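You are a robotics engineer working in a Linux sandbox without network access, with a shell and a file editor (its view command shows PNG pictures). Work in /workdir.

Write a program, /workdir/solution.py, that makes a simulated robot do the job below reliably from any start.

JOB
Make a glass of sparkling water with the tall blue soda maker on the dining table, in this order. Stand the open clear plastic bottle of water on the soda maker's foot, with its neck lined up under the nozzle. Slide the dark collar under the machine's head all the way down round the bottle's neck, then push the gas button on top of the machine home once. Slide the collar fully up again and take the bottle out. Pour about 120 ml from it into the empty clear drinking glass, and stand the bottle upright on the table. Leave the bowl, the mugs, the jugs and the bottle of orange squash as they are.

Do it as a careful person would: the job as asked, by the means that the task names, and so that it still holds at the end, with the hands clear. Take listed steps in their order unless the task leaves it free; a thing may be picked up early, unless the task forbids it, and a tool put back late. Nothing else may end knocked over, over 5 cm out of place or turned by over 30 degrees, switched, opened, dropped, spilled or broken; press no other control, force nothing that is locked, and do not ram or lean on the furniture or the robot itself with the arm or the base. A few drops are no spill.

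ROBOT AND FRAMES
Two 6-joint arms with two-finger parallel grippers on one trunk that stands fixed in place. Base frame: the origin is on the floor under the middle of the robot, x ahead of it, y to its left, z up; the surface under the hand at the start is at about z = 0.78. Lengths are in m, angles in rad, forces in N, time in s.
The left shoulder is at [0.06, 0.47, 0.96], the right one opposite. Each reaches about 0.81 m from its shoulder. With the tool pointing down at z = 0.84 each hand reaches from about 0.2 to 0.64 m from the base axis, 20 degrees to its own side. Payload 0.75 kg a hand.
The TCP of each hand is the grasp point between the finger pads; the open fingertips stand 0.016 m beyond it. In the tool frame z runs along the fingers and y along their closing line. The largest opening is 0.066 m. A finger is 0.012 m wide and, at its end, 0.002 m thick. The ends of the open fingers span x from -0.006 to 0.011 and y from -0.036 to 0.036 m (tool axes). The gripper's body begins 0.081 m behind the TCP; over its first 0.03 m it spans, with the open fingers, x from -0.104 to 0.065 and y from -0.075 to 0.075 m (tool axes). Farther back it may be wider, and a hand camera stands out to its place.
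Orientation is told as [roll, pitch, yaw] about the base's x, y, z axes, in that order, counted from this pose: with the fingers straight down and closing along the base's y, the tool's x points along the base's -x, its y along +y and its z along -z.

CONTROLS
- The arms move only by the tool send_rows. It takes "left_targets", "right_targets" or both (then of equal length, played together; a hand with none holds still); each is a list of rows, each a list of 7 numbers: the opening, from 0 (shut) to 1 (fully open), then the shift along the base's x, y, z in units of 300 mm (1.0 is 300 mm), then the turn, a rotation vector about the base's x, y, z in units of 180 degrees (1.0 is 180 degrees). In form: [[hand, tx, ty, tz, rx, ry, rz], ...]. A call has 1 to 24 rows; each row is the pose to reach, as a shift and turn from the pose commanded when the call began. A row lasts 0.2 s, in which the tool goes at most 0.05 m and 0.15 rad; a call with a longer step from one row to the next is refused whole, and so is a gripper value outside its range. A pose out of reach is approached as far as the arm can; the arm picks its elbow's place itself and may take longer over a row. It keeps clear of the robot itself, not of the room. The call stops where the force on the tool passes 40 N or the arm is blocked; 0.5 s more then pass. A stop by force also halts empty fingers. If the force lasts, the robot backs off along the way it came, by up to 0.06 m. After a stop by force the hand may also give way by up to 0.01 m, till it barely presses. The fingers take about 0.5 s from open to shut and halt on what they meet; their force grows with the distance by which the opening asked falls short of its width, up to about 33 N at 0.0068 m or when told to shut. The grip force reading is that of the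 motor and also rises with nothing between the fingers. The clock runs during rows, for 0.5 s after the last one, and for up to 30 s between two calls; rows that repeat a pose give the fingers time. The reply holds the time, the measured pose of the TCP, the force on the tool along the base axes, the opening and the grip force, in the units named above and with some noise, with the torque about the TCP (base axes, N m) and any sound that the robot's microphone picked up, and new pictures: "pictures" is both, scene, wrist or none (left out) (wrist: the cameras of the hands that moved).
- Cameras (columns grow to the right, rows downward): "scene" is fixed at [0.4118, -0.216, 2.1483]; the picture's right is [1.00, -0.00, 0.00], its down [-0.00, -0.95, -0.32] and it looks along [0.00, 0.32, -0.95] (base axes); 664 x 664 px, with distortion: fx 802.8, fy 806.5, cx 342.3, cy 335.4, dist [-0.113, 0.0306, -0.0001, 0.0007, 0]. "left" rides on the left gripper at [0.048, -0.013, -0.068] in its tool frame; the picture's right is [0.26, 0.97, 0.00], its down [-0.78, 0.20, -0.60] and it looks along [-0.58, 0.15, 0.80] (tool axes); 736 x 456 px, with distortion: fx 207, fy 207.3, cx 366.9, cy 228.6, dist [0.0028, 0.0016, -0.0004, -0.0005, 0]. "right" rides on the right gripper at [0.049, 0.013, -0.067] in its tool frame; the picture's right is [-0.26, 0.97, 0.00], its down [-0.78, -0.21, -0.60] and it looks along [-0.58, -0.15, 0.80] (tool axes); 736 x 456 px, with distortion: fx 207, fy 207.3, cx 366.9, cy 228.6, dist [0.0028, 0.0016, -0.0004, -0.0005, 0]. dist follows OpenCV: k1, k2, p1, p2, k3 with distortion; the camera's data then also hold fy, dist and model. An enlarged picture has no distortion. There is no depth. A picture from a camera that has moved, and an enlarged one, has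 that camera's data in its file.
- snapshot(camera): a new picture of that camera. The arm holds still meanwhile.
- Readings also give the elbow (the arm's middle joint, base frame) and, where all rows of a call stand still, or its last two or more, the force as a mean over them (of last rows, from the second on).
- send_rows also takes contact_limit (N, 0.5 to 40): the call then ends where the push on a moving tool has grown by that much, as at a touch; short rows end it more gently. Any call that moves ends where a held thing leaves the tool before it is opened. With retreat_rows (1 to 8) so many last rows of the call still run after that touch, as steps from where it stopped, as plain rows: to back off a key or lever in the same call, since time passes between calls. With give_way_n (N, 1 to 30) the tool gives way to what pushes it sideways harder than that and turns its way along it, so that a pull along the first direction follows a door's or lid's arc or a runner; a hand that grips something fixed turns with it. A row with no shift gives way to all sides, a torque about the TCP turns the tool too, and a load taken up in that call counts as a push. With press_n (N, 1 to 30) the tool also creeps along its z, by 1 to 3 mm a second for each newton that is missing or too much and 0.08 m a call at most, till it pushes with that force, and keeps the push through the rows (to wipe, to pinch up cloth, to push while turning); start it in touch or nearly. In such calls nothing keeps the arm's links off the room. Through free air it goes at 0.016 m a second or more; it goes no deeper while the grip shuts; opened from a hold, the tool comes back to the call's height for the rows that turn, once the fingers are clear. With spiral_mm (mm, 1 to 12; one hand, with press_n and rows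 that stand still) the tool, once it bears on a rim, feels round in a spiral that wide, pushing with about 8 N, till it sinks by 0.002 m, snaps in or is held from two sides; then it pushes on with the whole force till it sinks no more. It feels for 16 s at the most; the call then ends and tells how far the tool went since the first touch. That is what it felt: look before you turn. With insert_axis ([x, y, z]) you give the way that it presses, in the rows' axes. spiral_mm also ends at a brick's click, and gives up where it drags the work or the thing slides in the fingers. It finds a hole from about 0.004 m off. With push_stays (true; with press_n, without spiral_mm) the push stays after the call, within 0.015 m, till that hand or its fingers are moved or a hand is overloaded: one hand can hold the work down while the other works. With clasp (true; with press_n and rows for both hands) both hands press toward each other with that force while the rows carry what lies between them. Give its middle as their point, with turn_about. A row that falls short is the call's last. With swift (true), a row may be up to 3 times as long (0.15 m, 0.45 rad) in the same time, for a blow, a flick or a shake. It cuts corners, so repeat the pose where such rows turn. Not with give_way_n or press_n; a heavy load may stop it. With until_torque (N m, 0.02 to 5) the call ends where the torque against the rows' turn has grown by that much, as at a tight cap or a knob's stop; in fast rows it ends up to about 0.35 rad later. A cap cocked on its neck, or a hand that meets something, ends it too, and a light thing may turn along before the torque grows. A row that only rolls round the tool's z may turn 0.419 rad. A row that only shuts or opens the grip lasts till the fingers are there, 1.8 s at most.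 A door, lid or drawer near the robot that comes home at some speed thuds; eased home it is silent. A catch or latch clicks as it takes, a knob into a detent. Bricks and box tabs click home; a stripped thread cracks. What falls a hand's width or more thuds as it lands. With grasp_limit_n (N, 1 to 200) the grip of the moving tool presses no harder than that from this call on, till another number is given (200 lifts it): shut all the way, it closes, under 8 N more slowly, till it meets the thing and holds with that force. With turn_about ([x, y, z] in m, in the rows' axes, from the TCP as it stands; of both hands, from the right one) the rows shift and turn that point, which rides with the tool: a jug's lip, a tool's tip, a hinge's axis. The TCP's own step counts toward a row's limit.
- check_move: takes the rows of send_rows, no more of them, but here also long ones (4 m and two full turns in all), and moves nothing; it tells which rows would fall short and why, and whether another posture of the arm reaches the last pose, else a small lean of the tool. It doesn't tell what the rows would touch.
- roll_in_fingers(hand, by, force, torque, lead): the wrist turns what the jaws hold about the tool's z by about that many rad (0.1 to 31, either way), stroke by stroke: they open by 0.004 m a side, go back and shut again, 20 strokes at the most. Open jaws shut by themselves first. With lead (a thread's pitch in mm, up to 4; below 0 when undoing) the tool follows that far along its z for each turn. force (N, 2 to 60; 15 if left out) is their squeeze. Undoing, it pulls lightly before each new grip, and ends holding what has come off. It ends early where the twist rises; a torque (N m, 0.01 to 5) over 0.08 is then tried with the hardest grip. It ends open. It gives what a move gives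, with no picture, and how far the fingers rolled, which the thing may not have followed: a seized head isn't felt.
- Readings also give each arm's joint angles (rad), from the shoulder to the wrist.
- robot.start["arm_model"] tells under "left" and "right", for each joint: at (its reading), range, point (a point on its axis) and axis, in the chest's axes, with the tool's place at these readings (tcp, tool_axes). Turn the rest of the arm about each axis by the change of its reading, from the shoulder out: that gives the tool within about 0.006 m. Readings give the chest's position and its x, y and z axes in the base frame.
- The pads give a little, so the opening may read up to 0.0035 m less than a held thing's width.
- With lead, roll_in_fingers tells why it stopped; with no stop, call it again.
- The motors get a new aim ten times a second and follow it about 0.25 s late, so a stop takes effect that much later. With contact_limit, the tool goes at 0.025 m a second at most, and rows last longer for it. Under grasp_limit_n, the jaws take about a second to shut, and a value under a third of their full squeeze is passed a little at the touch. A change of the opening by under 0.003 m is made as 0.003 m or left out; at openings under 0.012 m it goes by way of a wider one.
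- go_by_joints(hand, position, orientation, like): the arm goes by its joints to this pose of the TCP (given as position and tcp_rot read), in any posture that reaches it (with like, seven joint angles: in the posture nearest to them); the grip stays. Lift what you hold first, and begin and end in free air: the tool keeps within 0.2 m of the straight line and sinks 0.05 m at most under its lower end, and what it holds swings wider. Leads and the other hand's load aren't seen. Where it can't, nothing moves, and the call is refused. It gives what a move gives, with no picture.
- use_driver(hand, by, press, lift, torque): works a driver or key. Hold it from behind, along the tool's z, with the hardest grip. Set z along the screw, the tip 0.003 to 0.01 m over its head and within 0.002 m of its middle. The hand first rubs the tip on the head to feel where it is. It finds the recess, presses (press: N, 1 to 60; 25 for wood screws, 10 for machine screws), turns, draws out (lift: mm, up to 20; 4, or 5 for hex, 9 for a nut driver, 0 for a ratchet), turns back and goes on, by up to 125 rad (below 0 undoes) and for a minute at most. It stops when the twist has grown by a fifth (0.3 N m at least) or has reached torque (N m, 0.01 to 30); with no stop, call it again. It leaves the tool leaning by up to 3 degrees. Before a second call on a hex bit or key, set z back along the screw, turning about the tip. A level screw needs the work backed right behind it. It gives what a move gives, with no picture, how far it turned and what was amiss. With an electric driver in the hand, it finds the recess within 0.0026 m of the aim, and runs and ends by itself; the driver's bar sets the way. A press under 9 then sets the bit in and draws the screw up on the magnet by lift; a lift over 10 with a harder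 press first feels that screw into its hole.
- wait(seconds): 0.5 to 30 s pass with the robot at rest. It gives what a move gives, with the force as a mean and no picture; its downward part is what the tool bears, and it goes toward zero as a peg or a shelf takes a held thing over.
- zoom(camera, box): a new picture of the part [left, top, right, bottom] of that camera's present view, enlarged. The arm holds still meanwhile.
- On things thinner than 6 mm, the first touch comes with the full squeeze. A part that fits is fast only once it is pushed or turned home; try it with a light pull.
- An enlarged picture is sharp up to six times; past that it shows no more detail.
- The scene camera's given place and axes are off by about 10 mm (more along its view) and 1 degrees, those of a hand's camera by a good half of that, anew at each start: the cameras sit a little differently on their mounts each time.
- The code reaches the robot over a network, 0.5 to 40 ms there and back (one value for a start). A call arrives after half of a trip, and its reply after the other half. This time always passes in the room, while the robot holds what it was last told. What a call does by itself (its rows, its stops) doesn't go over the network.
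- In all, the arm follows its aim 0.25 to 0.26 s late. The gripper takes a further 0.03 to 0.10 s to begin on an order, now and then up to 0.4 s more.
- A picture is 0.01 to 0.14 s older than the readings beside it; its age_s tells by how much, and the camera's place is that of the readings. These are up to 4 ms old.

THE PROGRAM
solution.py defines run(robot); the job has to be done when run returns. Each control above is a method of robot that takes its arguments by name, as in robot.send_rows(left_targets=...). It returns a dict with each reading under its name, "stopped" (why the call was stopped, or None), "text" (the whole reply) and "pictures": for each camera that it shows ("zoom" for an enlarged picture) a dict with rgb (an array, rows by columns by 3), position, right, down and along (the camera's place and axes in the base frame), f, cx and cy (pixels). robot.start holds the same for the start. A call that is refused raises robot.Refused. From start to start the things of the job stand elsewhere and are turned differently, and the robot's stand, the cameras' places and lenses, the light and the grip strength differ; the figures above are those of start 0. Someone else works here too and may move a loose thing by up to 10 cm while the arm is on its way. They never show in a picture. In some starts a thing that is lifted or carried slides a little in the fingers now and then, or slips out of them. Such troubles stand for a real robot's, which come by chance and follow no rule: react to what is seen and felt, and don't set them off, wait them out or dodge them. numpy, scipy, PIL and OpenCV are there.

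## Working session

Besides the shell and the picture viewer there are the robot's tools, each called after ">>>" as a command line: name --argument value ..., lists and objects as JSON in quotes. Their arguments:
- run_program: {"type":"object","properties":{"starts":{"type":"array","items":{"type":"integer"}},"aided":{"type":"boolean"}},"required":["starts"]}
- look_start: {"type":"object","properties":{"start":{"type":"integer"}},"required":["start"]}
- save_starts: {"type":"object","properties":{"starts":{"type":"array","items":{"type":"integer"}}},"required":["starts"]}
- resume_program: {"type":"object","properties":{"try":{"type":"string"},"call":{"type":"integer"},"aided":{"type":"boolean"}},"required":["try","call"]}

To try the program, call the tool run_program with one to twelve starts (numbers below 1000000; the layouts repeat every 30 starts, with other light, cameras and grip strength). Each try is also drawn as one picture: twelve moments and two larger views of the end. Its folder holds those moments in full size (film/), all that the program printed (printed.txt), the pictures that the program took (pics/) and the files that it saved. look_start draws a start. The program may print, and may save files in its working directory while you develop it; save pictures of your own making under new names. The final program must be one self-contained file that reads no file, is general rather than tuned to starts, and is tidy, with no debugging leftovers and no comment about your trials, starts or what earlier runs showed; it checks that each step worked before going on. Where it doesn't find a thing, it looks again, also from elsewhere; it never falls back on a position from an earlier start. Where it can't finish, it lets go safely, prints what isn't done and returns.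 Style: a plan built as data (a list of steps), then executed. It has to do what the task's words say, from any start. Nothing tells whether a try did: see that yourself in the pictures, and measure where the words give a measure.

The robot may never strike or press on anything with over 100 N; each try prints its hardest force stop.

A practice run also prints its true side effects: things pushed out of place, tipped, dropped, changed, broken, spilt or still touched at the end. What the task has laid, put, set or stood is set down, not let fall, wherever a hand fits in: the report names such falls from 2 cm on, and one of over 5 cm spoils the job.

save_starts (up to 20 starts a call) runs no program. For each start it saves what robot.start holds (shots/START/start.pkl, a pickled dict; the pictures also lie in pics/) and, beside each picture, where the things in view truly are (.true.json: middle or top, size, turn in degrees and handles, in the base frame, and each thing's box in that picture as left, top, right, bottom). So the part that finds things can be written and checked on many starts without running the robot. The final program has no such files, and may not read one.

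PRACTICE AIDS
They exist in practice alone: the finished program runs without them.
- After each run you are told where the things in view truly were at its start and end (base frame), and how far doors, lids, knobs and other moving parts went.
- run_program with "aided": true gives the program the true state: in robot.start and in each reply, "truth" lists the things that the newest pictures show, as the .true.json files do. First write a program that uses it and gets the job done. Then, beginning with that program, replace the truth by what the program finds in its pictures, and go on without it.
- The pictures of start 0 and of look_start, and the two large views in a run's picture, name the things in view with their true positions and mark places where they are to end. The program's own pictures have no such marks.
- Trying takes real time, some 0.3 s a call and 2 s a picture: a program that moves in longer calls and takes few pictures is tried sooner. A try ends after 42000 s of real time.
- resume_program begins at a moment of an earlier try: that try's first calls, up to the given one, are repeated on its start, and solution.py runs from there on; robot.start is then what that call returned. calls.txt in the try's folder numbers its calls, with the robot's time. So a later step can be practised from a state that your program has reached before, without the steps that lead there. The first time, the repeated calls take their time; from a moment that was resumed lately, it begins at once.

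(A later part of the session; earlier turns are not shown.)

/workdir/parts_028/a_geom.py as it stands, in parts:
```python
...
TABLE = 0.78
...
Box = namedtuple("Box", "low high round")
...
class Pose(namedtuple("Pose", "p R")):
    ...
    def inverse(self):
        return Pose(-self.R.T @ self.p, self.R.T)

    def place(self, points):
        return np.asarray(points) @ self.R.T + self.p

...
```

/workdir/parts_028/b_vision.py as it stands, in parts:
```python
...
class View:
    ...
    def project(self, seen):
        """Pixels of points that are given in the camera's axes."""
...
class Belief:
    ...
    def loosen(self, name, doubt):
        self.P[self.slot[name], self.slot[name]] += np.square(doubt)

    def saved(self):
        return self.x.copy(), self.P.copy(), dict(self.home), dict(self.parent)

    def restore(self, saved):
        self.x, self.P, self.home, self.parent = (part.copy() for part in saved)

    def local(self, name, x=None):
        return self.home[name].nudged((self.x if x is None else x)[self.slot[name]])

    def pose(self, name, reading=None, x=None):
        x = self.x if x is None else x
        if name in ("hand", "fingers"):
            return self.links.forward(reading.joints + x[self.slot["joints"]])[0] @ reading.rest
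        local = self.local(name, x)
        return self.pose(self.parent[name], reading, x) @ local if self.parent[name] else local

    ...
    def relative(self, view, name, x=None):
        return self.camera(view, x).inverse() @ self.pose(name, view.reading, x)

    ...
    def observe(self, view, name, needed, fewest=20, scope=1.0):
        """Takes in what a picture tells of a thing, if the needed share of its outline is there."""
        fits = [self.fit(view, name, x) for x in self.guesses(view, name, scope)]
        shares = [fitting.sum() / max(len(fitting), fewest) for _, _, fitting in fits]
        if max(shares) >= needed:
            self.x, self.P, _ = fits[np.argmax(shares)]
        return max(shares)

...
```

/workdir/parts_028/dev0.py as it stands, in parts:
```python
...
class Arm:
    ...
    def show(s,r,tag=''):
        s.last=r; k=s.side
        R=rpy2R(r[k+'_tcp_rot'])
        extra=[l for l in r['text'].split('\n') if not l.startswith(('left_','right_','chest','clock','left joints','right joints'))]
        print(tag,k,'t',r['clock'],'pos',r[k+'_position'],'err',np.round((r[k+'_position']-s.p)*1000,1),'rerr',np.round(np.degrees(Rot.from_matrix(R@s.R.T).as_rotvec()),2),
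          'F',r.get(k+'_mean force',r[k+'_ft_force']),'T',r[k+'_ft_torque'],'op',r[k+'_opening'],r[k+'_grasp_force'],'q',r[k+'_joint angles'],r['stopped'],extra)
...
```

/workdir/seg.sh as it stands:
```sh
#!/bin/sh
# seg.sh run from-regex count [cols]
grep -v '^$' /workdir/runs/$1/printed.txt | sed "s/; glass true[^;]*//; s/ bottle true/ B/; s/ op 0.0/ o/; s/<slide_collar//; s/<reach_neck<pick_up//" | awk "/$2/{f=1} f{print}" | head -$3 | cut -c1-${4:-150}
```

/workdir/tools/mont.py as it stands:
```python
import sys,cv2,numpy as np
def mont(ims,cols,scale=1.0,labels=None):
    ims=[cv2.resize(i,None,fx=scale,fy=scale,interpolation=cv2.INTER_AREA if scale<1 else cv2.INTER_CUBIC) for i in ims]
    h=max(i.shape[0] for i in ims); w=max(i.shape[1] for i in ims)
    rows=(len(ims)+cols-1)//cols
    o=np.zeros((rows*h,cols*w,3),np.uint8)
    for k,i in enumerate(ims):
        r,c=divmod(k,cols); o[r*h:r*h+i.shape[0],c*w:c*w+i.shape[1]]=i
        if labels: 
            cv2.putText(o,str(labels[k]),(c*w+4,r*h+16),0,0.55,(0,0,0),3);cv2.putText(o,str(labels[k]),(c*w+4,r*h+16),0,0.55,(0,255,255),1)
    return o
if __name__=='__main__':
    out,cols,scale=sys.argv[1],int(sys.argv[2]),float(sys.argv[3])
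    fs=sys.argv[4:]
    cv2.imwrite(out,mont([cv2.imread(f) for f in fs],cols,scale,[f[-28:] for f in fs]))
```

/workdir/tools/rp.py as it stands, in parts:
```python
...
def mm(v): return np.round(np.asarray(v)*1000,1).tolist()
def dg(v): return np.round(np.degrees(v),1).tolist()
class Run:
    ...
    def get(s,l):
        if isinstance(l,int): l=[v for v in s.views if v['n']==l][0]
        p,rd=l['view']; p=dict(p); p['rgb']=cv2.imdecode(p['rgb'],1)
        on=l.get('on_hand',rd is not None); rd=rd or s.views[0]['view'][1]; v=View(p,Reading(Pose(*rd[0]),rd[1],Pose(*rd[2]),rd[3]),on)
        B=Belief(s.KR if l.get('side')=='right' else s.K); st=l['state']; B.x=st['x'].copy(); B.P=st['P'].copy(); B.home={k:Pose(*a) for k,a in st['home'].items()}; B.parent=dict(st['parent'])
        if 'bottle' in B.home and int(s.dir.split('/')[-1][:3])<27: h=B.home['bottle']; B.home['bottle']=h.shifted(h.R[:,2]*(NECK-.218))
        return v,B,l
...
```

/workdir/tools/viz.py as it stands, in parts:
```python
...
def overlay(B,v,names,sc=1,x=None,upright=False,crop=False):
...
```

```bash
cd /workdir; grep -v '^$' runs/030_start9/printed.txt | sed "s/; glass true[^;]*//; s/ bottle true/ B/; s/<_spied<EXP<_run//; s/<EXP<_run//" | cut -c1-150
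```

```text
4 t203 move<go<reach_tab [-136.7, 56.4, 245.3] F[-10, 4, 5] pitch -3.5 roll 91.7 op 0.0361
   5 look ('collar',) -> 1.0 [0.72, 0.83] B [3.0, 4.0, 130.0] tilt 0 err [-1.3, 0.8, -0.7]; collar 0.095/0.0939
6 t206 move<settle<reach_tab [-84.6, 28.2, 245.7] F[-11, 6, 2] pitch -3.8 roll 91.0 op 0.0361
   7 look ('collar',) -> 1.0 [0.61, 0.78] B [3.0, 4.0, 130.0] tilt 0 err [-1.3, 0.8, -0.7]; collar 0.095/0.0940
8 t207 move<glide<reach_tab [-72.7, 20.4, 245.2] F[-11, 7, 2] pitch -4.2 roll 91.0 op 0.0361
9 t208 move<glide<reach_tab [-61.2, 13.6, 246.8] F[-12, 6, 2] pitch -4.3 roll 91.4 op 0.0361
10 t209 move<glide<reach_tab [-49.9, 9.0, 246.0] F[-14, 6, 1] pitch -3.9 roll 91.5 op 0.0361
11 t211 set_grip [-49.5, 8.5, 245.0] F[-14, 6, 1] pitch -3.7 roll 91.3 op 0.0067
      TRUE collar 0.0948 machine [0.624, 0.198, 1.006] -89.0 tilt 0 [0.78, 1.232] lag [-0.002, 0.003, 0.018, -0.009, -0.003, 0.007]
13 t212 move<push [-49.3, 8.5, 245.0] F[-10, 4, -12] pitch -3.0 roll 91.3 op 0.0064
14 t213 push [-49.3, 8.5, 245.3] F[-5, 3, -17] pitch -1.8 roll 91.2 op 0.0064
      TRUE collar 0.0948 machine [0.624, 0.198, 1.006] -89.0 tilt 0 [0.78, 1.232] lag [-0.001, 0.046, 0.023, -0.007, 0.011, 0.008]
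16 t214 push [-48.3, 8.4, 246.4] F[-3, 1, -21] pitch -0.7 roll 91.1 op 0.0064
      TRUE collar 0.0947 machine [0.625, 0.198, 1.006] -89.0 tilt 0 [0.78, 1.233] lag [-0.0, 0.058, 0.026, -0.005, 0.014, 0.009]
18 t216 push [-47.0, 10.9, 249.2] F[-5, 6, -16] pitch -1.4 roll 90.6 op 0.0064
      TRUE collar 0.0946 machine [0.627, 0.199, 1.008] -90.0 tilt 1 [0.78, 1.236] lag [-0.005, 0.056, 0.03, 0.007, 0.046, 0.007]
20 t217 push [-46.3, 11.3, 258.1] F[-7, 7, -15] pitch -3.9 roll 90.7 op 0.0067
      TRUE collar 0.0856 machine [0.627, 0.2, 1.008] -90.0 tilt 1 [0.78, 1.236] lag [-0.009, 0.058, 0.033, -0.0, 0.043, 0.011]
22 t218 push [-47.0, 11.2, 265.5] F[-5, 6, -18] pitch -6.0 roll 90.7 op 0.0073
      TRUE collar 0.0779 machine [0.627, 0.2, 1.008] -90.0 tilt 1 [0.78, 1.236] lag [-0.01, 0.058, 0.037, 0.003, 0.046, 0.009]
24 t220 push [-46.3, 10.5, 274.7] F[-10, 8, -17] pitch -8.1 roll 90.6 op 0.0078
      TRUE collar 0.0684 machine [0.627, 0.199, 1.008] -90.0 tilt 1 [0.78, 1.237] lag [-0.01, 0.058, 0.038, 0.01, 0.047, 0.005]
26 t221 push [-46.9, 10.1, 278.8] F[-10, 10, -17] pitch -9.3 roll 90.5 op 0.0084
      TRUE collar 0.0645 machine [0.627, 0.199, 1.008] -89.0 tilt 1 [0.78, 1.237] lag [-0.012, 0.058, 0.039, 0.009, 0.049, 0.007]
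28 t222 push [-47.6, 9.8, 283.7] F[-9, 10, -16] pitch -10.6 roll 90.4 op 0.009
      TRUE collar 0.0591 machine [0.626, 0.198, 1.008] -89.0 tilt 1 [0.78, 1.237] lag [-0.013, 0.058, 0.041, 0.009, 0.045, 0.009]
30 t224 push [-47.9, 9.0, 287.5] F[-9, 9, -18] pitch -11.6 roll 90.4 op 0.0095
      TRUE collar 0.0551 machine [0.626, 0.198, 1.008] -89.0 tilt 1 [0.78, 1.236] lag [-0.012, 0.06, 0.042, 0.01, 0.045, 0.007]
32 t225 push [-48.1, 8.3, 291.3] F[-12, 7, -18] pitch -12.5 roll 90.5 op 0.0098
      TRUE collar 0.0514 machine [0.625, 0.197, 1.008] -89.0 tilt 1 [0.78, 1.237] lag [-0.013, 0.06, 0.043, 0.005, 0.049, 0.009]
34 t226 push [-47.4, 7.6, 297.7] F[-10, 9, -17] pitch -13.7 roll 90.3 op 0.0106
      TRUE collar 0.0457 machine [0.626, 0.197, 1.009] -89.0 tilt 1 [0.78, 1.237] lag [-0.012, 0.06, 0.041, 0.01, 0.05, 0.007]
36 t228 set_grip [-47.5, 7.3, 298.1] F[-5, 2, -3] pitch -13.9 roll 90.3 op 0.0106
37 t229 set_grip [-49.7, 6.7, 305.2] F[-11, 5, -3] pitch -14.7 roll 90.5 op 0.0361
      TRUE collar 0.0446 machine [0.624, 0.196, 1.008] -88.0 tilt 1 [0.78, 1.236] lag [-0.001, 0.016, 0.011, -0.0, -0.002, 0.003]
39 t231 move [-101.4, 36.2, 294.5] F[13, -6, -6] pitch -3.8 roll 91.3 op 0.0367
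   41 look ('collar',) -> 1.0 [0.69, 0.73, 0.82] B [-1.0, 1.0, 130.0] tilt 0 err [6.7, 6.5, -0.6]; collar 0.0446/0.0435
42 t233 move<go<reach_tab [-137.3, 56.9, 298.6] F[12, -8, -3] pitch -4.1 roll 91.1 op 0.0367
   43 look ('collar',) -> 1.0 [0.73, 0.89] B [-1.0, 1.0, 130.0] tilt 0 err [6.7, 6.5, -0.6]; collar 0.0446/0.0433
44 t235 move<settle<reach_tab [-84.7, 30.8, 298.8] F[-13, 5, -1] pitch -4.2 roll 91.0 op 0.0367
45 t236 move<settle<reach_tab [-82.7, 29.9, 296.7] F[-10, 8, 1] pitch -4.0 roll 90.8 op 0.0367
46 t237 move<settle<reach_tab [-83.5, 29.2, 294.3] F[13, -7, -5] pitch -3.5 roll 91.1 op 0.0367
47 t238 move<settle<reach_tab [-84.0, 28.8, 297.7] F[1, 1, -8] pitch -4.3 roll 90.6 op 0.0367
   48 look ('collar',) -> 1.0 [0.77, 0.69] B [-1.0, 1.0, 130.0] tilt 0 err [6.8, 6.5, -0.6]; collar 0.0446/0.0432
49 t240 move<glide<reach_tab [-74.6, 20.5, 300.9] F[-13, 7, 0] pitch -4.8 roll 90.4 op 0.0367
50 t241 move<glide<reach_tab [-61.2, 13.8, 297.5] F[-12, 6, -1] pitch -3.9 roll 91.2 op 0.0367
51 t242 move<glide<reach_tab [-49.0, 9.3, 297.0] F[-19, 8, -1] pitch -4.0 roll 90.4 op 0.0367
52 t244 set_grip [-48.5, 8.6, 295.6] F[-16, 8, -1] pitch -3.7 roll 90.1 op 0.0067
      TRUE collar 0.045 machine [0.62, 0.195, 1.006] -88.0 tilt 0 [0.78, 1.232] lag [0.001, 0.004, 0.016, 0.002, 0.001, -0.001]
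54 t245 move<push [-48.1, 8.5, 295.7] F[-6, 2, -10] pitch -3.5 roll 90.3 op 0.0067
55 t246 push [-47.1, 8.4, 296.4] F[-7, 2, -14] pitch -2.4 roll 90.2 op 0.0064
      TRUE collar 0.045 machine [0.621, 0.195, 1.007] -88.0 tilt 0 [0.78, 1.233] lag [-0.0, 0.045, 0.023, -0.004, 0.005, 0.003]
57 t247 push [-45.8, 8.5, 297.4] F[-3, 2, -18] pitch -1.3 roll 90.0 op 0.0064
      TRUE collar 0.045 machine [0.622, 0.195, 1.007] -88.0 tilt 1 [0.78, 1.234] lag [0.0, 0.058, 0.028, -0.0, 0.008, 0.003]
59 t249 push [-45.2, 9.1, 300.5] F[3, 0, -14] pitch -2.1 roll 89.9 op 0.0067
      TRUE collar 0.0429 machine [0.623, 0.196, 1.008] -88.0 tilt 1 [0.78, 1.235] lag [-0.003, 0.056, 0.029, -0.002, 0.041, 0.008]
61 t250 push [-45.0, 10.0, 309.4] F[1, 2, -15] pitch -4.8 roll 89.8 op 0.007
      TRUE collar 0.0338 machine [0.623, 0.196, 1.008] -88.0 tilt 1 [0.78, 1.236] lag [-0.006, 0.058, 0.033, 0.005, 0.036, 0.003]
63 t251 push [-45.6, 10.2, 315.6] F[-7, 6, -17] pitch -6.4 roll 90.0 op 0.0073
      TRUE collar 0.0272 machine [0.622, 0.196, 1.008] -88.0 tilt 1 [0.78, 1.235] lag [-0.009, 0.058, 0.04, -0.002, 0.043, 0.006]
65 t253 push [-45.6, 10.1, 323.2] F[-13, 11, -19] pitch -8.3 roll 89.9 op 0.0078
      TRUE collar 0.0193 machine [0.622, 0.196, 1.008] -88.0 tilt 1 [0.78, 1.235] lag [-0.011, 0.058, 0.042, -0.004, 0.044, 0.008]
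67 t254 push [-45.9, 10.0, 328.6] F[-13, 11, -18] pitch -9.7 roll 89.8 op 0.0087
      TRUE collar 0.0136 machine [0.622, 0.196, 1.008] -88.0 tilt 1 [0.78, 1.235] lag [-0.012, 0.058, 0.044, -0.0, 0.038, 0.006]
69 t255 push [-45.4, 9.8, 331.9] F[-11, 11, -20] pitch -10.3 roll 89.4 op 0.009
      TRUE collar 0.0109 machine [0.622, 0.196, 1.008] -88.0 tilt 1 [0.78, 1.236] lag [-0.012, 0.058, 0.044, 0.007, 0.048, 0.006]
71 t256 push [-45.7, 9.3, 336.5] F[-12, 11, -20] pitch -11.4 roll 89.5 op 0.0095
      TRUE collar 0.0061 machine [0.622, 0.196, 1.008] -88.0 tilt 1 [0.78, 1.235] lag [-0.011, 0.058, 0.044, 0.012, 0.048, -0.001]
73 t257 push [-46.1, 8.8, 340.6] F[-12, 8, -20] pitch -12.4 roll 89.5 op 0.0101
      TRUE collar 0.0018 machine [0.622, 0.195, 1.008] -88.0 tilt 1 [0.78, 1.235] lag [-0.013, 0.06, 0.044, 0.009, 0.049, 0.003]
75 t259 set_grip [-46.0, 8.4, 340.3] F[-2, 2, -6] pitch -12.3 roll 89.3 op 0.0101
76 t260 set_grip [-45.0, 8.4, 333.8] F[1, 0, -5] pitch -11.0 roll 89.0 op 0.0342
      TRUE collar 0.0038 machine [0.623, 0.195, 1.009] -88.0 tilt 2 [0.78, 1.239] lag [-0.003, 0.028, 0.016, 0.006, 0.023, 0.008]
78 t262 move [-101.7, 37.6, 340.7] F[13, -6, -4] pitch -4.1 roll 91.2 op 0.0361
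   80 look ('collar',) -> 1.0 [0.72, 0.85, 0.86] B [-5.0, -1.0, 130.0] tilt 0 err [14.5, 9.8, -0.6]; collar 0.0039/0.0014
```

```bash
cd /workdir; cat tools/t_z.py; cat tools/viz.py; grep -h "look ('collar" runs/02[78]_start*/printed.txt | sed 's/.*collar \([0-9.]*\)\/\(.*\)/\1 \2/' | awk '{print $1, ($2-$1)*1000}' | sort -n | awk '{a[$1]=a[$1]" "$2} END{for(k in a) print k":"a[k]}' | sort -n | cut -c1-400
```

```text
import sys; sys.path.insert(0,'/workdir/tools')
from rp import *
cols=int(sys.argv[1]); sc=float(sys.argv[2]); ims=[];lab=[]
for a in sys.argv[3:]:
    run,ns=a.split(':'); R=Run(run)
    for n in ns.split(','):
        v,B,l=R.get(int(n)); im=v.picture['rgb'][:,:,::-1]
        ims.append(cv2.resize(im,None,fx=sc,fy=sc,interpolation=cv2.INTER_AREA if sc<1 else cv2.INTER_CUBIC)); lab.append(f'{run} {n}')
print(ims[0].shape)
show(ims,cols,1,lab)
import cv2,numpy as np,sys
sys.path.insert(0,'/workdir/tools')
from mont import mont
def overlay(B,v,names,sc=1,x=None,upright=False,crop=False):
    im=cv2.resize(v.picture['rgb'][:,:,::-1],None,fx=sc,fy=sc,interpolation=cv2.INTER_CUBIC); allp=[]
    for n in names:
        o,p,nn,reach=B.lay(v,n,x)
        if not len(p): continue
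        off,st=v.nearest_edges(o.kind,p,nn,reach,2); allp.append(p)
        for u,a,b in zip(p,off,st):
            cv2.circle(im,tuple((((u+.5)*sc-.5)*16).astype(int).tolist()),18,(0,255,0) if b>.4 and abs(a)<1.3 else (0,0,255),-1,cv2.LINE_AA,4)
    if crop and allp:
        p=np.vstack(allp)*sc; c=(p.min(0)+p.max(0))/2; im=cv2.getRectSubPix(im,crop,tuple(c))
    if upright and v.told.R[2,1]>.3 and v.on_hand: im=im[::-1,::-1]
    return np.ascontiguousarray(im)
def show(ims,cols,sc=1,lab=None): cv2.imwrite('/workdir/view/a.png',mont(ims,cols,sc,lab))
0.0: -1.3 -2.2 -2.3 -2.3 -2.6 -2.8 -3 -3.1 5.9 5.9 6.2
0.0001: -2.3 -2.6 -2.7 -2.9 -3
0.0007: -0.7 -0.7 -0.7 -0.7 -0.7 -0.7 -0.7 -0.7 -0.7 -0.7 -0.7 -0.7 -0.7 -0.8 -0.8 -0.8 -0.8 -0.8 -0.8 -0.8 -0.8 -0.8 -0.8 -0.8
0.0008: -0.8 -0.8 -0.9 -0.9 -0.9 -0.9 -0.9 -0.9 -2.9
0.0026: -3
0.014: -2.9 -3 -3.7
0.0789: -78.2 -78.5 -79 -83.9 -83.9 -84 -84 -84 -84.1 -84.1 -84.2 -84.2 -84.3 -84.5
0.094: -2.1
0.0941: -1.5 -1.6
0.095: -0.5 -0.6 -0.6 -0.6 -0.7 -0.7 -0.7 -0.8 -0.8 -0.8 -0.9 -0.9 -0.9 -0.9 -1 -1 -1 -1 -1 -1 -1.1 -1.1 -1.1 -1.1 -1.1 -1.1 -1.2 -1.2 -1.2 -1.3 -1.3 -1.3 -1.3 -1.4 -1.5 -1.5 -1.5 -1.5 -1.5 -1.6 -1.6 -1.6 -1.7 -1.7 -1.9 -2.1 -2.1 -2.3 -2.3
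```

```bash
cd /workdir; cat > tools/t_col.py <<'E'
import sys; sys.path.insert(0,'/workdir/tools')
from rp import *
ims=[];lab=[]
for a in sys.argv[1:]:
    run,ns=a.split(':'); R=Run(run)
    for n in ns.split(','):
        v,B,l=R.get(int(n)); B.observe(v,'machine',.33); s=B.observe(v,'collar',.33)
        im=overlay(B,v,['collar'],4,crop=(420,420)); ims.append(np.ascontiguousarray(np.rot90(im,-1))); lab.append(f"{run} {n} {s:.2f} {-B.local('collar').p[2]*1000:.1f}/{l['truth']['soda maker collar']['now']*1000:.1f}")
show(ims,3,1,lab)
E
python3 tools/t_col.py 028_start41:166,197,113 028_start31:203,120 028_start33:192
```

```text
(no output)
```

View /workdir/view/a.png

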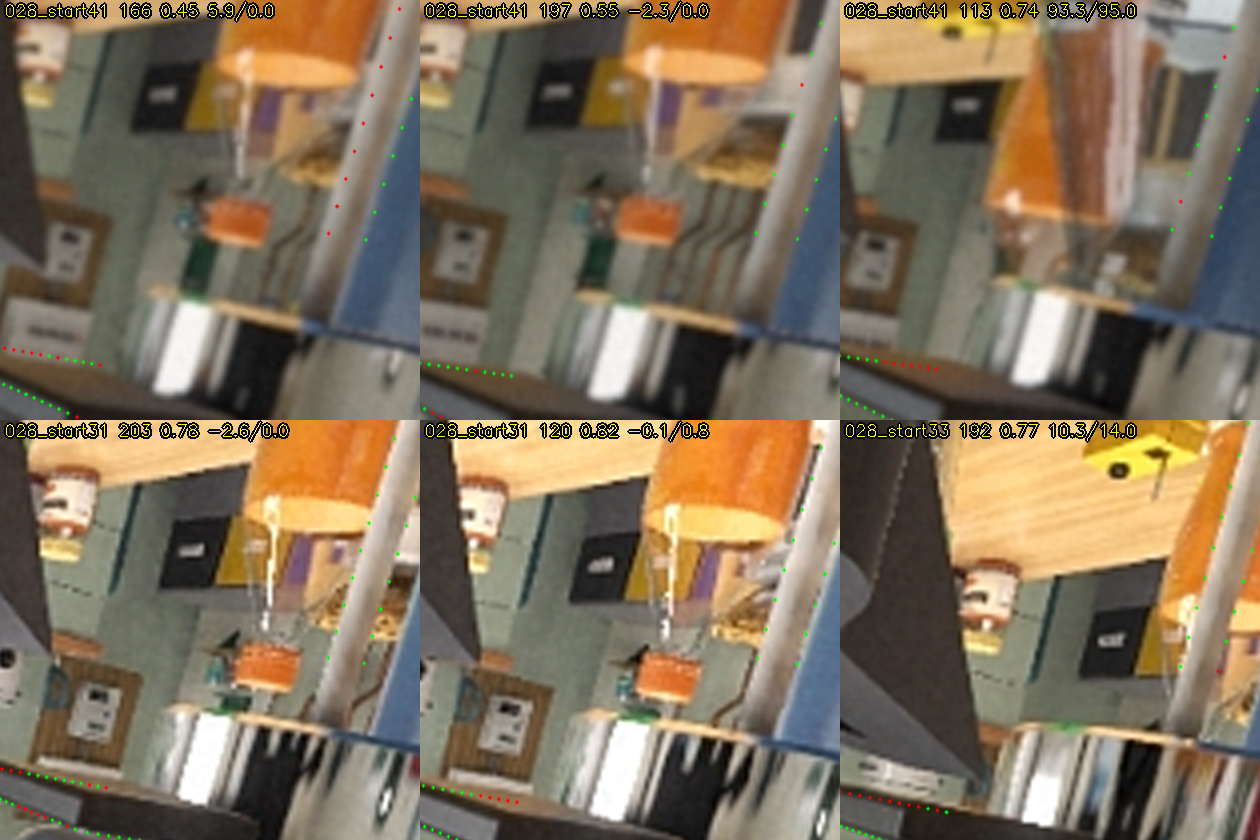

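```bash
cd /workdir; cat > tools/t_col.py <<'E'
import sys; sys.path.insert(0,'/workdir/tools')
from rp import *
ims=[];lab=[]
for a in sys.argv[1:]:
    run,ns=a.split(':'); R=Run(run)
    for n in ns.split(','):
        v,B,l=R.get(int(n)); B.observe(v,'machine',.33); s=B.observe(v,'collar',.33); sc=2.5
        im=overlay(B,v,['collar','machine'],sc); c=v.project(B.relative(v,'collar').place((-.04,0,.345)))*sc
        im=cv2.getRectSubPix(im,(420,420),tuple(c)); ims.append(np.ascontiguousarray(np.rot90(im,1))); lab.append(f"{run} {n} {s:.2f} {-B.local('collar').p[2]*1000:.1f}/{l['truth']['soda maker collar']['now']*1000:.1f}")
show(ims,3,1,lab)
E
python3 tools/t_col.py 028_start41:166,197,113 028_start31:203,120 028_start33:192
```

```text
(no output)
```

View /workdir/view/a.png

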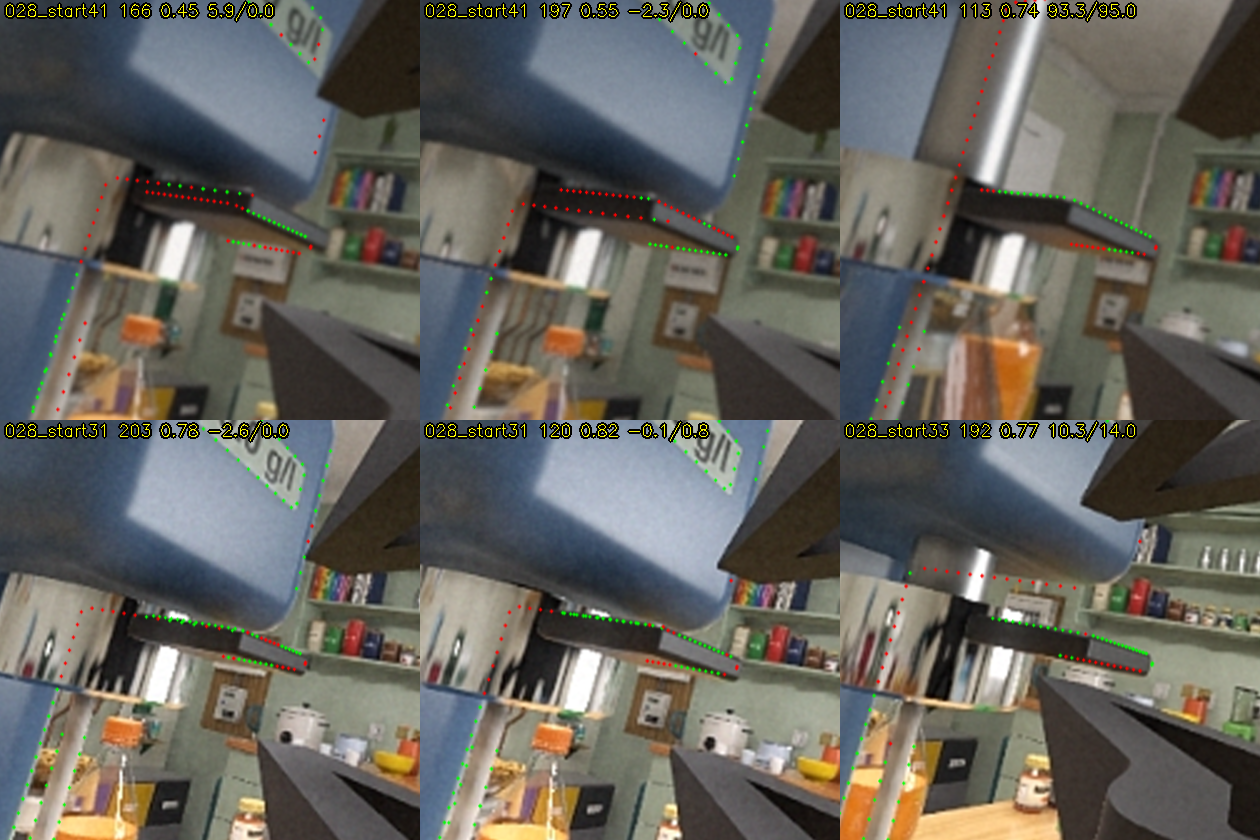

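```bash
cd /workdir; cat > tools/t_tab.py <<'E'
import sys; sys.path.insert(0,'/workdir/tools')
import rp; from rp import *
import os
data=[]
for d in sorted(glob.glob('/workdir/runs/02[78]_start*')):
    R=Run(os.path.basename(d))
    for l in R.views:
        if l['on_hand'] and 'collar' in l['tag'] and 'reach_tab' not in l['by'] and l['truth']['soda maker']['tilt']<3:
            v,B,l=R.get(l); sm=B.observe(v,'machine',.33); data.append((os.path.basename(d),l['n'],v,B,B.saved(),l['truth']['soda maker collar']['now'],sm))
print([(d[0][-4:],d[1],round(d[6],2)) for d in data if d[6]<.6])
for lo,hi,x,rd in [(.339,.344,-.064,.002),(.339,.345,-.065,.002),(.339,.346,-.065,.002),(.3385,.3465,-.065,.002),(.339,.346,-.066,.001),(.339,.3455,-.065,.001),(.340,.347,-.065,.002)]:
    rp.TAB=Box((x,-.0175,lo),(-.027,.0175,hi),rd); out=[]
    for name,n,v,B,sv,true,sm in data:
        B.restore(sv); s=B.observe(v,'collar',.33); out.append((true,(-B.local('collar').p[2]-true)*1000,s))
    o=np.array(out); up=o[:,0]<.05
    print(lo,hi,x,rd,'share',o[up,2].mean().round(2),o[~up,2].mean().round(2),'up',np.sort(o[up,1]).round(1),'down',np.sort(o[~up,1]).round(1))
E
python3 tools/t_tab.py; ./seg.sh 028_start41 "^161 " 12 220
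```

```text
[('rt41', 113, np.float64(0.57)), ('rt45', 236, np.float64(0.6))]
0.339 0.344 -0.064 0.002 share 0.72 0.77 up [-3.7 -3.1 -3.  -3.  -3.  -2.9 -2.9 -2.8 -2.7 -2.6 -2.6 -2.3 -2.3 -2.3 -2.2 -1.3  5.9] down [-2.1 -2.1 -1.9 -1.7 -1.7 -1.5 -1.5 -1.4 -1.3 -1.2 -1.1 -1.1 -1.1 -1.  -0.9 -0.8]
0.339 0.345 -0.065 0.002 share 0.79 0.81 up [-7.1 -2.7 -2.  -1.9 -1.8 -1.8 -1.8 -1.8 -1.7 -1.6 -1.6 -1.5 -1.4 -1.3 -1.2 -1.2 -0.3] down [-1.  -0.9 -0.7 -0.6 -0.6 -0.5 -0.4 -0.2 -0.2 -0.1 -0.1 -0.1  0.   0.1  0.2  0.5]
0.339 0.346 -0.065 0.002 share 0.78 0.78 up [-1.1 -1.  -0.9 -0.9 -0.9 -0.9 -0.8 -0.7 -0.7 -0.7 -0.6 -0.5 -0.5 -0.3 -0.3  0.5  4.5] down [-0.1 -0.1  0.2  0.3  0.3  0.5  0.6  0.6  0.7  0.8  0.8  0.9  0.9  0.9  1.1  1.2]
0.3385 0.3465 -0.065 0.002 share 0.68 0.75 up [-0.5 -0.5 -0.4 -0.4 -0.4 -0.3 -0.2 -0.2 -0.2 -0.1  0.   0.1  0.2  1.   4.4  4.5  5. ] down [0.4 0.5 0.5 0.8 0.9 1.  1.  1.1 1.1 1.2 1.3 1.4 1.4 1.4 1.5 1.8]
0.339 0.346 -0.066 0.001 share 0.77 0.75 up [-1.  -0.9 -0.8 -0.7 -0.6 -0.5 -0.5 -0.4 -0.4 -0.4 -0.3 -0.3 -0.1 -0.1 -0.   0.8  4.5] down [0.1 0.1 0.4 0.5 0.7 0.7 0.8 0.9 0.9 0.9 1.1 1.1 1.1 1.2 1.3 1.4]
0.339 0.3455 -0.065 0.001 share 0.79 0.79 up [-1.5 -1.4 -1.3 -1.2 -1.2 -1.1 -1.1 -1.  -1.  -1.  -0.9 -0.7 -0.7 -0.6 -0.6  0.3  4.2] down [-0.4 -0.3 -0.1  0.   0.1  0.2  0.2  0.4  0.5  0.5  0.5  0.5  0.6  0.6  0.8  0.9]
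0.34 0.347 -0.065 0.002 share 0.77 0.79 up [-5.1 -0.1 -0.1  0.   0.   0.   0.1  0.2  0.2  0.3  0.3  0.4  0.5  0.5  0.7  0.7  1.5] down [0.9 0.9 1.2 1.3 1.3 1.4 1.5 1.6 1.7 1.7 1.8 1.9 1.9 1.9 2.1 2.2]
161 t172 push<drive_tab [-58.1, 1.9, 346.3] F[-9, 6, -20] pitch -13.8 roll 86.7 o107
162 t173 set_grip [-60.0, -2.0, 344.5] F[-1, -2, -5] pitch -13.2 roll 87.3 o107
163 t174 set_grip [-60.6, -1.6, 346.0] F[-3, -2, -8] pitch -13.7 roll 87.2 o364
164 t176 move [-114.1, 30.6, 339.3] F[13, -6, -4] pitch 0.1 roll 86.5 o367
   166 look ('collar',) -> 1.0 [0.62, 0.75, 0.45] B [3.0, -1.0, 130.0] tilt 0 err [5.5, 1.1, -0.8]; collar 0.0/0.0059
Trying to slide the collar up: the collar is not at its stop.
167 t179 set_grip<recover [-114.2, 37.5, 335.2] F[10, -8, -4] pitch 1.2 roll 86.6 o655
168 t181 move<recover [-251.5, 118.3, 334.9] F[10, -7, 0] pitch 1.2 roll 86.4 o655
169 t183 swing<rise<park<recover [-231.0, 106.6, 340.5] F[-8, 6, -4] pitch 4.0 roll 4.7 o655
170 t184 swing<rise<park<recover [-229.8, 442.8, 339.6] F[-2, -3, -5] pitch 4.5 roll 5.2 o655
   172 locate ('bottle',) -> 1.0 [0.59, 0.63, 0.63, 0.17] base [1.1, 0.0, 15.1] B [3.0, -1.0, 130.0] tilt 0 err [-2.0, 1.0, -0.9]; collar 0.0/0.0059
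173 t187 swing<rise<recover [-224.1, 118.2, 341.5] F[-4, 4, 1] pitch 4.0 roll 5.0 o655
```

```bash
cd /workdir; cat > tools/t_tilt.py <<'E'
import sys; sys.path.insert(0,'/workdir/tools')
from rp import *
R=Run(sys.argv[1]); ims=[];lab=[]
for l in R.views:
    if l['on_hand'] and 'spy' in l['by']:
        v,B,l=R.get(l); t=time.time()
        B.loosen('machine',[.005,.005,.005,.03,.05,.03]); s=B.observe(v,'machine',.33)
        m=B.pose('machine'); tip=B.pose('hand',v.reading).place((0,0,.016)); tcp=B.pose('hand',v.reading).p
        T=l['truth']; print(l['n'],round(s,2),'tilt',dg(m.R[:2,2]),T['soda maker']['tilt'],'depth tip',mm(.342-m.inverse().place(tip)[2]),'tcp',mm(.342-m.inverse().place(tcp)[2]),'true',mm(T['soda maker collar']['now']),'flat',mm(TABLE+.342-tcp[2]),round(time.time()-t,1))
        ims.append(np.ascontiguousarray(np.rot90(overlay(B,v,['machine'],.8),1))); lab.append(str(l['n']))
show(ims[::len(ims)//3][:3],3,1,lab[::len(ims)//3][:3])
E
python3 tools/t_tilt.py 030
```

```text
12 0.57 tilt [-0.2, 0.2] 0 depth tip 95.1 tcp 96.0 true 94.8 flat 97.3 0.5
15 0.56 tilt [-0.0, 0.1] 0 depth tip 97.3 tcp 97.7 true 94.8 flat 97.5 0.4
17 0.55 tilt [0.2, 0.1] 0 depth tip 96.7 tcp 96.9 true 94.7 flat 96.4 0.4
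19 0.57 tilt [0.7, 0.3] 1 depth tip 94.6 tcp 95.0 true 94.6 flat 94.0 0.5
21 0.58 tilt [0.6, 0.4] 1 depth tip 84.2 tcp 85.4 true 85.6 flat 85.0 0.4
23 0.59 tilt [0.7, 0.4] 1 depth tip 76.3 tcp 78.1 true 77.9 flat 77.6 0.5
25 0.6 tilt [1.0, 0.3] 1 depth tip 68.5 tcp 70.9 true 68.4 flat 69.0 0.4
27 0.64 tilt [0.9, 0.2] 1 depth tip 64.0 tcp 66.7 true 64.5 flat 64.9 0.4
29 0.61 tilt [0.9, 0.2] 1 depth tip 58.6 tcp 61.7 true 59.1 flat 59.7 0.4
31 0.61 tilt [0.8, 0.3] 1 depth tip 53.7 tcp 57.1 true 55.1 flat 55.8 0.4
33 0.58 tilt [0.9, 0.2] 1 depth tip 50.2 tcp 53.8 true 51.4 flat 52.1 0.5
35 0.58 tilt [0.4, 0.4] 1 depth tip 32.3 tcp 36.3 true 45.7 flat 39.6 0.4
38 0.58 tilt [0.7, 0.0] 1 depth tip 33.0 tcp 37.2 true 44.6 flat 36.7 0.5
53 0.71 tilt [-0.0, -0.0] 0 depth tip 45.2 tcp 46.2 true 45.0 flat 46.6 0.5
56 0.73 tilt [0.3, -0.0] 0 depth tip 44.6 tcp 45.4 true 45.0 flat 45.5 0.4
58 0.74 tilt [0.5, 0.0] 1 depth tip 44.9 tcp 45.4 true 45.0 flat 44.9 0.5
60 0.74 tilt [0.7, 0.0] 1 depth tip 43.0 tcp 43.7 true 42.9 flat 42.2 0.4
62 0.78 tilt [0.8, 0.1] 1 depth tip 32.7 tcp 34.3 true 33.8 flat 32.7 0.6
64 0.78 tilt [0.7, 0.0] 1 depth tip 24.7 tcp 26.8 true 27.2 flat 25.7 0.6
66 0.76 tilt [0.8, 0.1] 1 depth tip 19.3 tcp 21.8 true 19.3 flat 19.8 0.6
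68 0.78 tilt [0.7, 0.1] 1 depth tip 12.5 tcp 15.4 true 13.6 flat 13.8 0.6
70 0.77 tilt [0.8, 0.0] 1 depth tip 9.1 tcp 12.2 true 10.9 flat 10.3 0.5
72 0.73 tilt [0.8, 0.0] 1 depth tip 3.9 tcp 7.3 true 6.1 flat 5.5 0.5
74 0.76 tilt [0.8, -0.0] 1 depth tip -2.3 tcp 1.5 true 1.8 flat -0.0 0.5
77 0.73 tilt [0.1, 0.6] 2 depth tip -13.4 tcp -9.8 true 3.8 flat -6.8 0.4
```

View /workdir/view/a.png

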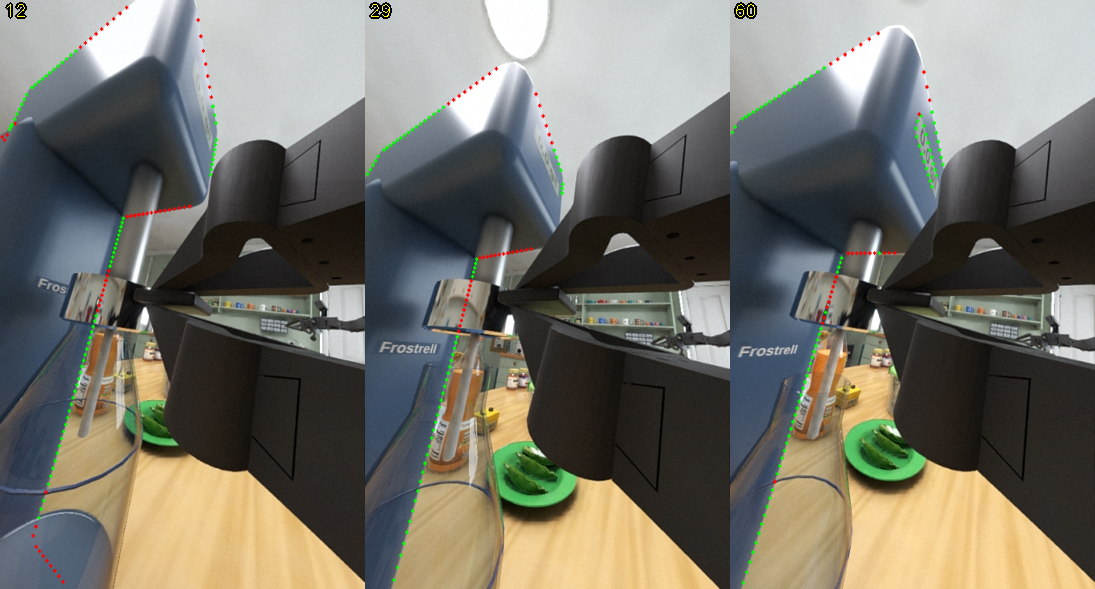

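```bash
cd /workdir; ls runs/029_start16/pics | grep png | sed -n '60,100p' | tr '\n' ' '; sed -n '290,400p' runs/029_start16/calls.txt | awk '{printf "%s:%s ", $1, substr($4,1,4)}'
```

```text
177_left.png 180_left.png 193_left.png 198_left.png 201_left.png 208_left.png 236_zoom.png 237_left.png 244_left.png 246_left.png 267_left.png 273_left.png 299_zoom.png 300_scene.png 301_left.png 306_zoom.png 307_zoom.png 309_left.png 314_left.png 320_left.png 338_zoom.png 339_left.png 343_zoom.png 344_scene.png 348_right.png 354_left.png 358_left.png 362_zoom.png 363_zoom.png 365_left.png 368_left.png 370_left.png 373_left.png 378_zoom.png 379_zoom.png 381_left.png 382_zoom.png 383_scene.png 384_zoom.png 385_zoom.png 386_zoom.png 290:send 291:send 292:send 293:send 294:send 295:send 296:send 297:send 298:send 299:send 300:send 301:send 302:zoom 303:snap 304:send 305:go_b 306:go_b 307:zoom 308:snap 309:go_b 310:go_b 311:send 312:snap 313:go_b 314:go_b 315:send 316:send 317:send 318:snap 319:send 320:send 321:snap 322:send 323:go_b 324:go_b 325:zoom 326:zoom 327:go_b 328:snap 329:send 330:send 331:snap 332:send 333:snap 334:send 335:send 336:snap 337:send 338:go_b 339:go_b 340:zoom 341:zoom 342:go_b 343:snap 344:zoom 345:snap 346:zoom 347:zoom 348:zoom 349:zoom 350:zoom 351:zoom 352:zoom 353:zoom 354:zoom 355:zoom 356:go_b 357:go_b 358:snap 359:zoom 360:zoom 361:zoom 362:zoom 363:zoom 364:zoom 365:zoom 366:zoom 367:zoom 368:zoom 369:snap 370:zoom 371:zoom 372:zoom 373:zoom 374:zoom 375:zoom 376:zoom 377:zoom 378:zoom 379:zoom 380:go_b 381:go_b 382:snap 383:zoom 384:zoom 385:zoom 386:zoom 387:zoom 388:zoom 389:zoom 390:zoom 391:zoom 392:zoom 393:snap 394:zoom 395:zoom 396:zoom 397:zoom 398:zoom 399:zoom 400:zoom 
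```

```bash
cd /workdir; python3 - <<'E'
import sys; sys.path.insert(0,'tools')
from viz import *
fs=['354_left','358_left','362_zoom','363_zoom','368_left','373_left']
ims=[]
for f in fs:
    im=cv2.imread(f'runs/029_start16/pics/{f}.png')
    if 'left' in f: im=im[::-1,::-1][:,140:596]
    ims.append(cv2.resize(im,(420,420)))
show(ims,3,1,fs)
E
```

```text
(no output)
```

View /workdir/view/a.png

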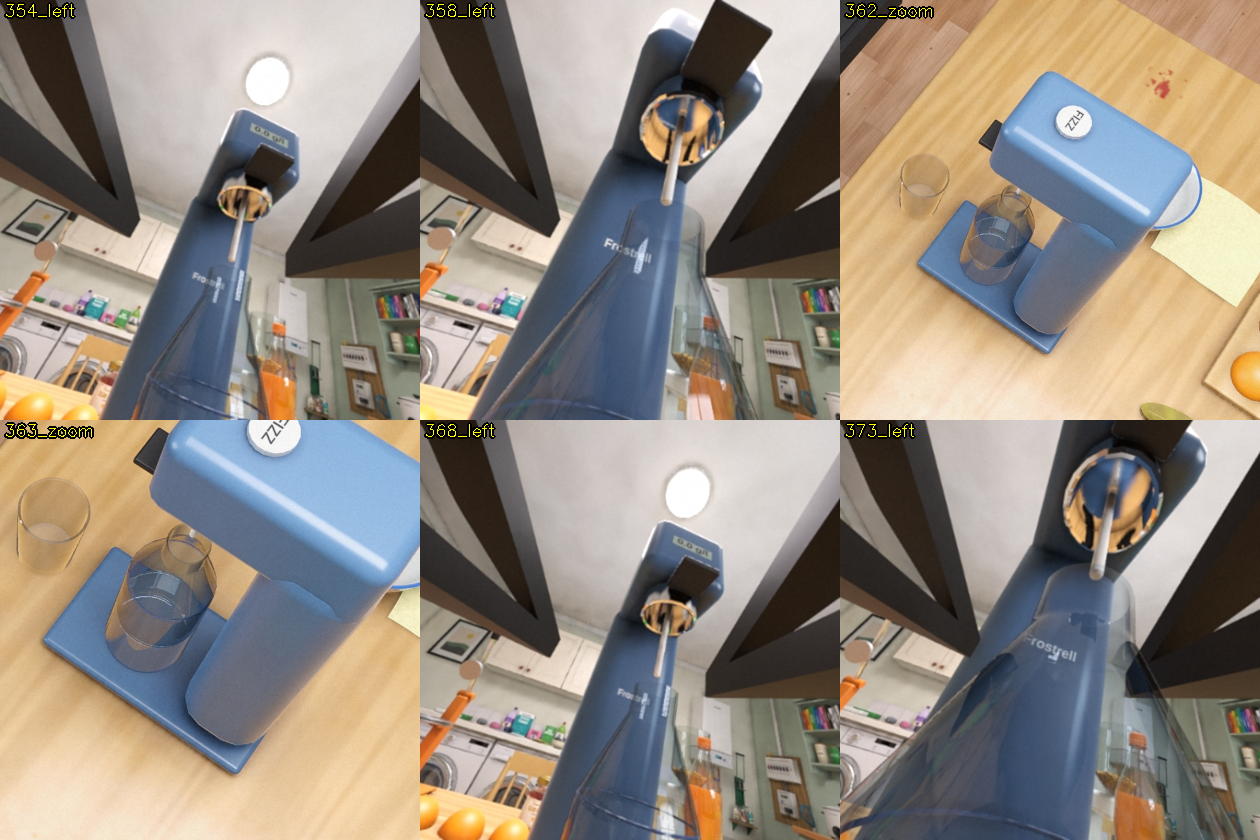

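```bash
cd /workdir; for d in runs/02[78]_start*; do echo "$d: $(grep -v '^$' $d/printed.txt | awk '/Done: point the right/{f=1} /set_grip<pick_up/{if(f)exit} f{print}' | grep "look ('bottle" | sed 's/.*-> \([01]\).0 \[\([^]]*\)\].*err \[\([^]]*\)\]; glass.*/(\2|\3)/; s/.*-> \([01]\).0 \[\([^]]*\)\].*err \[\([^]]*\)\];.*/(\2|\3)/' | tr '\n' ' ')"; done; echo; for d in runs/02[78]_start*; do grep "locate ('bottle" $d/printed.txt | grep "base \[[^]]*, 1[0-9].[0-9]\]" | cut -c1-140; done
```

```text
runs/027_start0: (0.88, 0.5|-0.9, 1.4, -0.8) (0.82, 0.63|-1.0, 0.6, -1.2) (0.87, 0.66|-0.6, 0.9, -2.5) (0.91, 0.61|0.2, 0.4, -3.0) 
runs/027_start2: (0.88, 0.63|-1.9, 1.4, -0.6) (0.71, 0.68|0.0, -0.5, 1.8) (0.81, 0.7|-0.3, 0.0, 0.3) (0.88, 0.61|0.1, 0.1, -1.0) 
runs/027_start6: (0.89, 0.69|-1.8, 1.5, -1.0) (0.78, 0.69|0.1, -0.9, 1.0) (0.88, 0.73|0.5, -0.8, 0.7) (0.88, 0.66|1.1, -0.9, -0.1) 
runs/027_start7: (0.89, 0.52|-0.4, -0.2, -0.6) (0.74, 0.64|-2.4, 0.7, 1.1) (0.87, 0.66|-0.6, -0.2, -1.3) (0.92, 0.59|0.3, -0.3, -1.9) 
runs/028_start10: (0.87, 0.46|2.9, 4.2, -0.6) (0.62, 0.64|-0.5, -0.2, 1.0) (0.77, 0.7|0.4, -0.0, -1.0) (0.83, 0.64|1.0, -0.0, -1.9) 
runs/028_start31: (0.88, 0.16|2.8, 7.0, -0.7) (0.79, 0.74|-1.2, 1.6, 0.4) (0.81, 0.69|-0.8, -0.7, 0.6) (0.96, 0.69|-0.2, -0.6, 0.3) 
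runs/028_start33: (0.9, 0.61|-2.5, 3.2, -1.1) (0.71, 0.74|-1.2, 1.6, 3.1) (0.81, 0.74|0.5, 0.2, 1.7) (0.87, 0.71|1.1, 0.0, 0.9) 
runs/028_start34: (0.85, 0.35|7.2, 1.3, -0.5) (0.81, 0.66|2.7, -2.3, 0.9) (0.77, 0.75|2.2, -1.4, -0.4) (0.94, 0.58|1.4, -0.7, -1.6) 
runs/028_start35: (0.92, 0.64|-2.5, 1.8, -0.7) (0.66, 0.73|-1.4, -0.2, 2.3) (0.84, 0.71|-0.2, -0.1, 0.8) (0.96, 0.65|0.5, -0.7, -0.2) 
runs/028_start38: (0.89, 0.46|0.5, 2.3, -0.6) (0.75, 0.69|-0.9, -0.6, 0.5) (0.83, 0.74|-0.8, -0.2, -0.6) (0.92, 0.69|-0.2, -0.3, -1.4) 
runs/028_start41: (0.89, 0.61|-3.9, 3.7, -1.0) (0.73, 0.66|0.8, 0.3, 0.9) (0.88, 0.68|0.8, 0.6, -0.8) (0.87, 0.61|2.3, 0.3, -0.8) 
runs/028_start42: (0.88, 0.66|1.0, -0.3, -0.8) (0.87, 0.64|0.3, -0.5, -2.3) (0.87, 0.63|0.5, -0.4, -2.8) (0.91, 0.68|1.1, -0.5, -3.2) 
runs/028_start43: (0.85, 0.41|8.7, 5.8, -0.7) (0.67, 0.61|0.5, -0.7, 1.2) (0.78, 0.64|0.5, 0.1, -2.6) (0.86, 0.63|2.5, 0.6, -3.4) 
runs/028_start44: (0.89, 0.57|1.2, 1.2, -0.8) (0.76, 0.53|-9.3, 3.0, -6.5) (0.78, 0.71|-0.3, -0.0, -2.4) (0.9, 0.71|1.4, -0.6, -2.1) 
runs/028_start45: (0.89, 0.19|9.9, 3.4, -0.9) (0.75, 0.65|1.0, -0.8, -1.4) (0.71, 0.73|1.6, -0.5, -1.8) (0.83, 0.64|1.7, -0.6, -1.9) 
runs/028_start9: 

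   177 locate ('bottle',) -> 1.0 [0.64, 0.53, 0.16, 0.52] base [2.4, -0.3, 15.2] bottle true [2.0, -1.0, 130.0] tilt 0 err [0.4, 0.7, -0.8];
   73 locate ('bottle',) -> 1.0 [0.7, 0.53, 0.53, 0.11] base [4.7, 1.2, 15.2] bottle true [4.0, 0.0, 130.0] tilt 0 err [0.7, 1.2, -0.8]; gla
   103 locate ('bottle',) -> 0.0 [0.67, 0.51, 0.5, 0.15] base [0.6, 3.4, 15.1] bottle true [2.0, 3.0, 130.0] tilt 0 err [-1.4, 0.4, -0.9]; g
   198 locate ('bottle',) -> 1.0 [0.7, 0.53, 0.53, 0.15] base [2.4, 2.9, 15.0] bottle true [2.0, 2.0, 130.0] tilt 0 err [0.5, 0.9, -1.0]; gl
   79 locate ('bottle',) -> 1.0 [0.82, 0.09, 0.34, 0.57] base [-1.3, 7.3, 15.2] bottle true [-2.0, 7.0, 130.0] tilt 0 err [0.6, 0.2, -0.8]; 
   263 locate ('bottle',) -> 0.0 [0.8, 0.38, 0.27, 0.21] base [-6.3, 6.9, 15.4] bottle true [-3.0, 5.0, 130.0] tilt 0 err [-3.3, 1.7, -0.6];
   87 locate ('bottle',) -> 1.0 [0.64, 0.73, 0.73, 0.23] base [5.8, 0.9, 15.3] bottle true [6.0, 1.0, 130.0] tilt 0 err [-0.1, -0.0, -0.7]; 
   172 locate ('bottle',) -> 1.0 [0.59, 0.63, 0.63, 0.17] base [1.1, 0.0, 15.1] bottle true [3.0, -1.0, 130.0] tilt 0 err [-2.0, 1.0, -0.9];
   80 locate ('bottle',) -> 0.0 [0.69, 0.47, 0.3, 0.48] base [5.3, -1.8, 15.1] bottle true [5.0, -2.0, 130.0] tilt 0 err [0.3, 0.2, -0.9]; g
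   132 locate ('bottle',) -> 0.0 [0.68, 0.45, 0.32, 0.44] base [6.5, -3.6, 15.1] bottle true [6.0, -3.0, 130.0] tilt 0 err [0.6, -0.6, -0.9]
   208 locate ('bottle',) -> 0.0 [0.68, 0.26, 0.43, 0.2] base [3.8, 0.4, 15.0] bottle true [2.0, -3.0, 130.0] tilt 0 err [1.9, 3.4, -1.0]; g
   272 locate ('bottle',) -> 0.0 [0.13, 0.33, 0.22, 0.33, 0.21, 0.62, 0.29, 0.25, 0.28] base [-71.1, 62.8, 15.1] bottle true [133.0, -23.0, 
   299 locate ('bottle',) -> 0.0 [0.15, 0.33, 0.22, 0.32, 0.22, 0.54, 0.3, 0.26, 0.29] base [-41.3, 43.5, 15.1] bottle true [133.0, -23.0, 2
```

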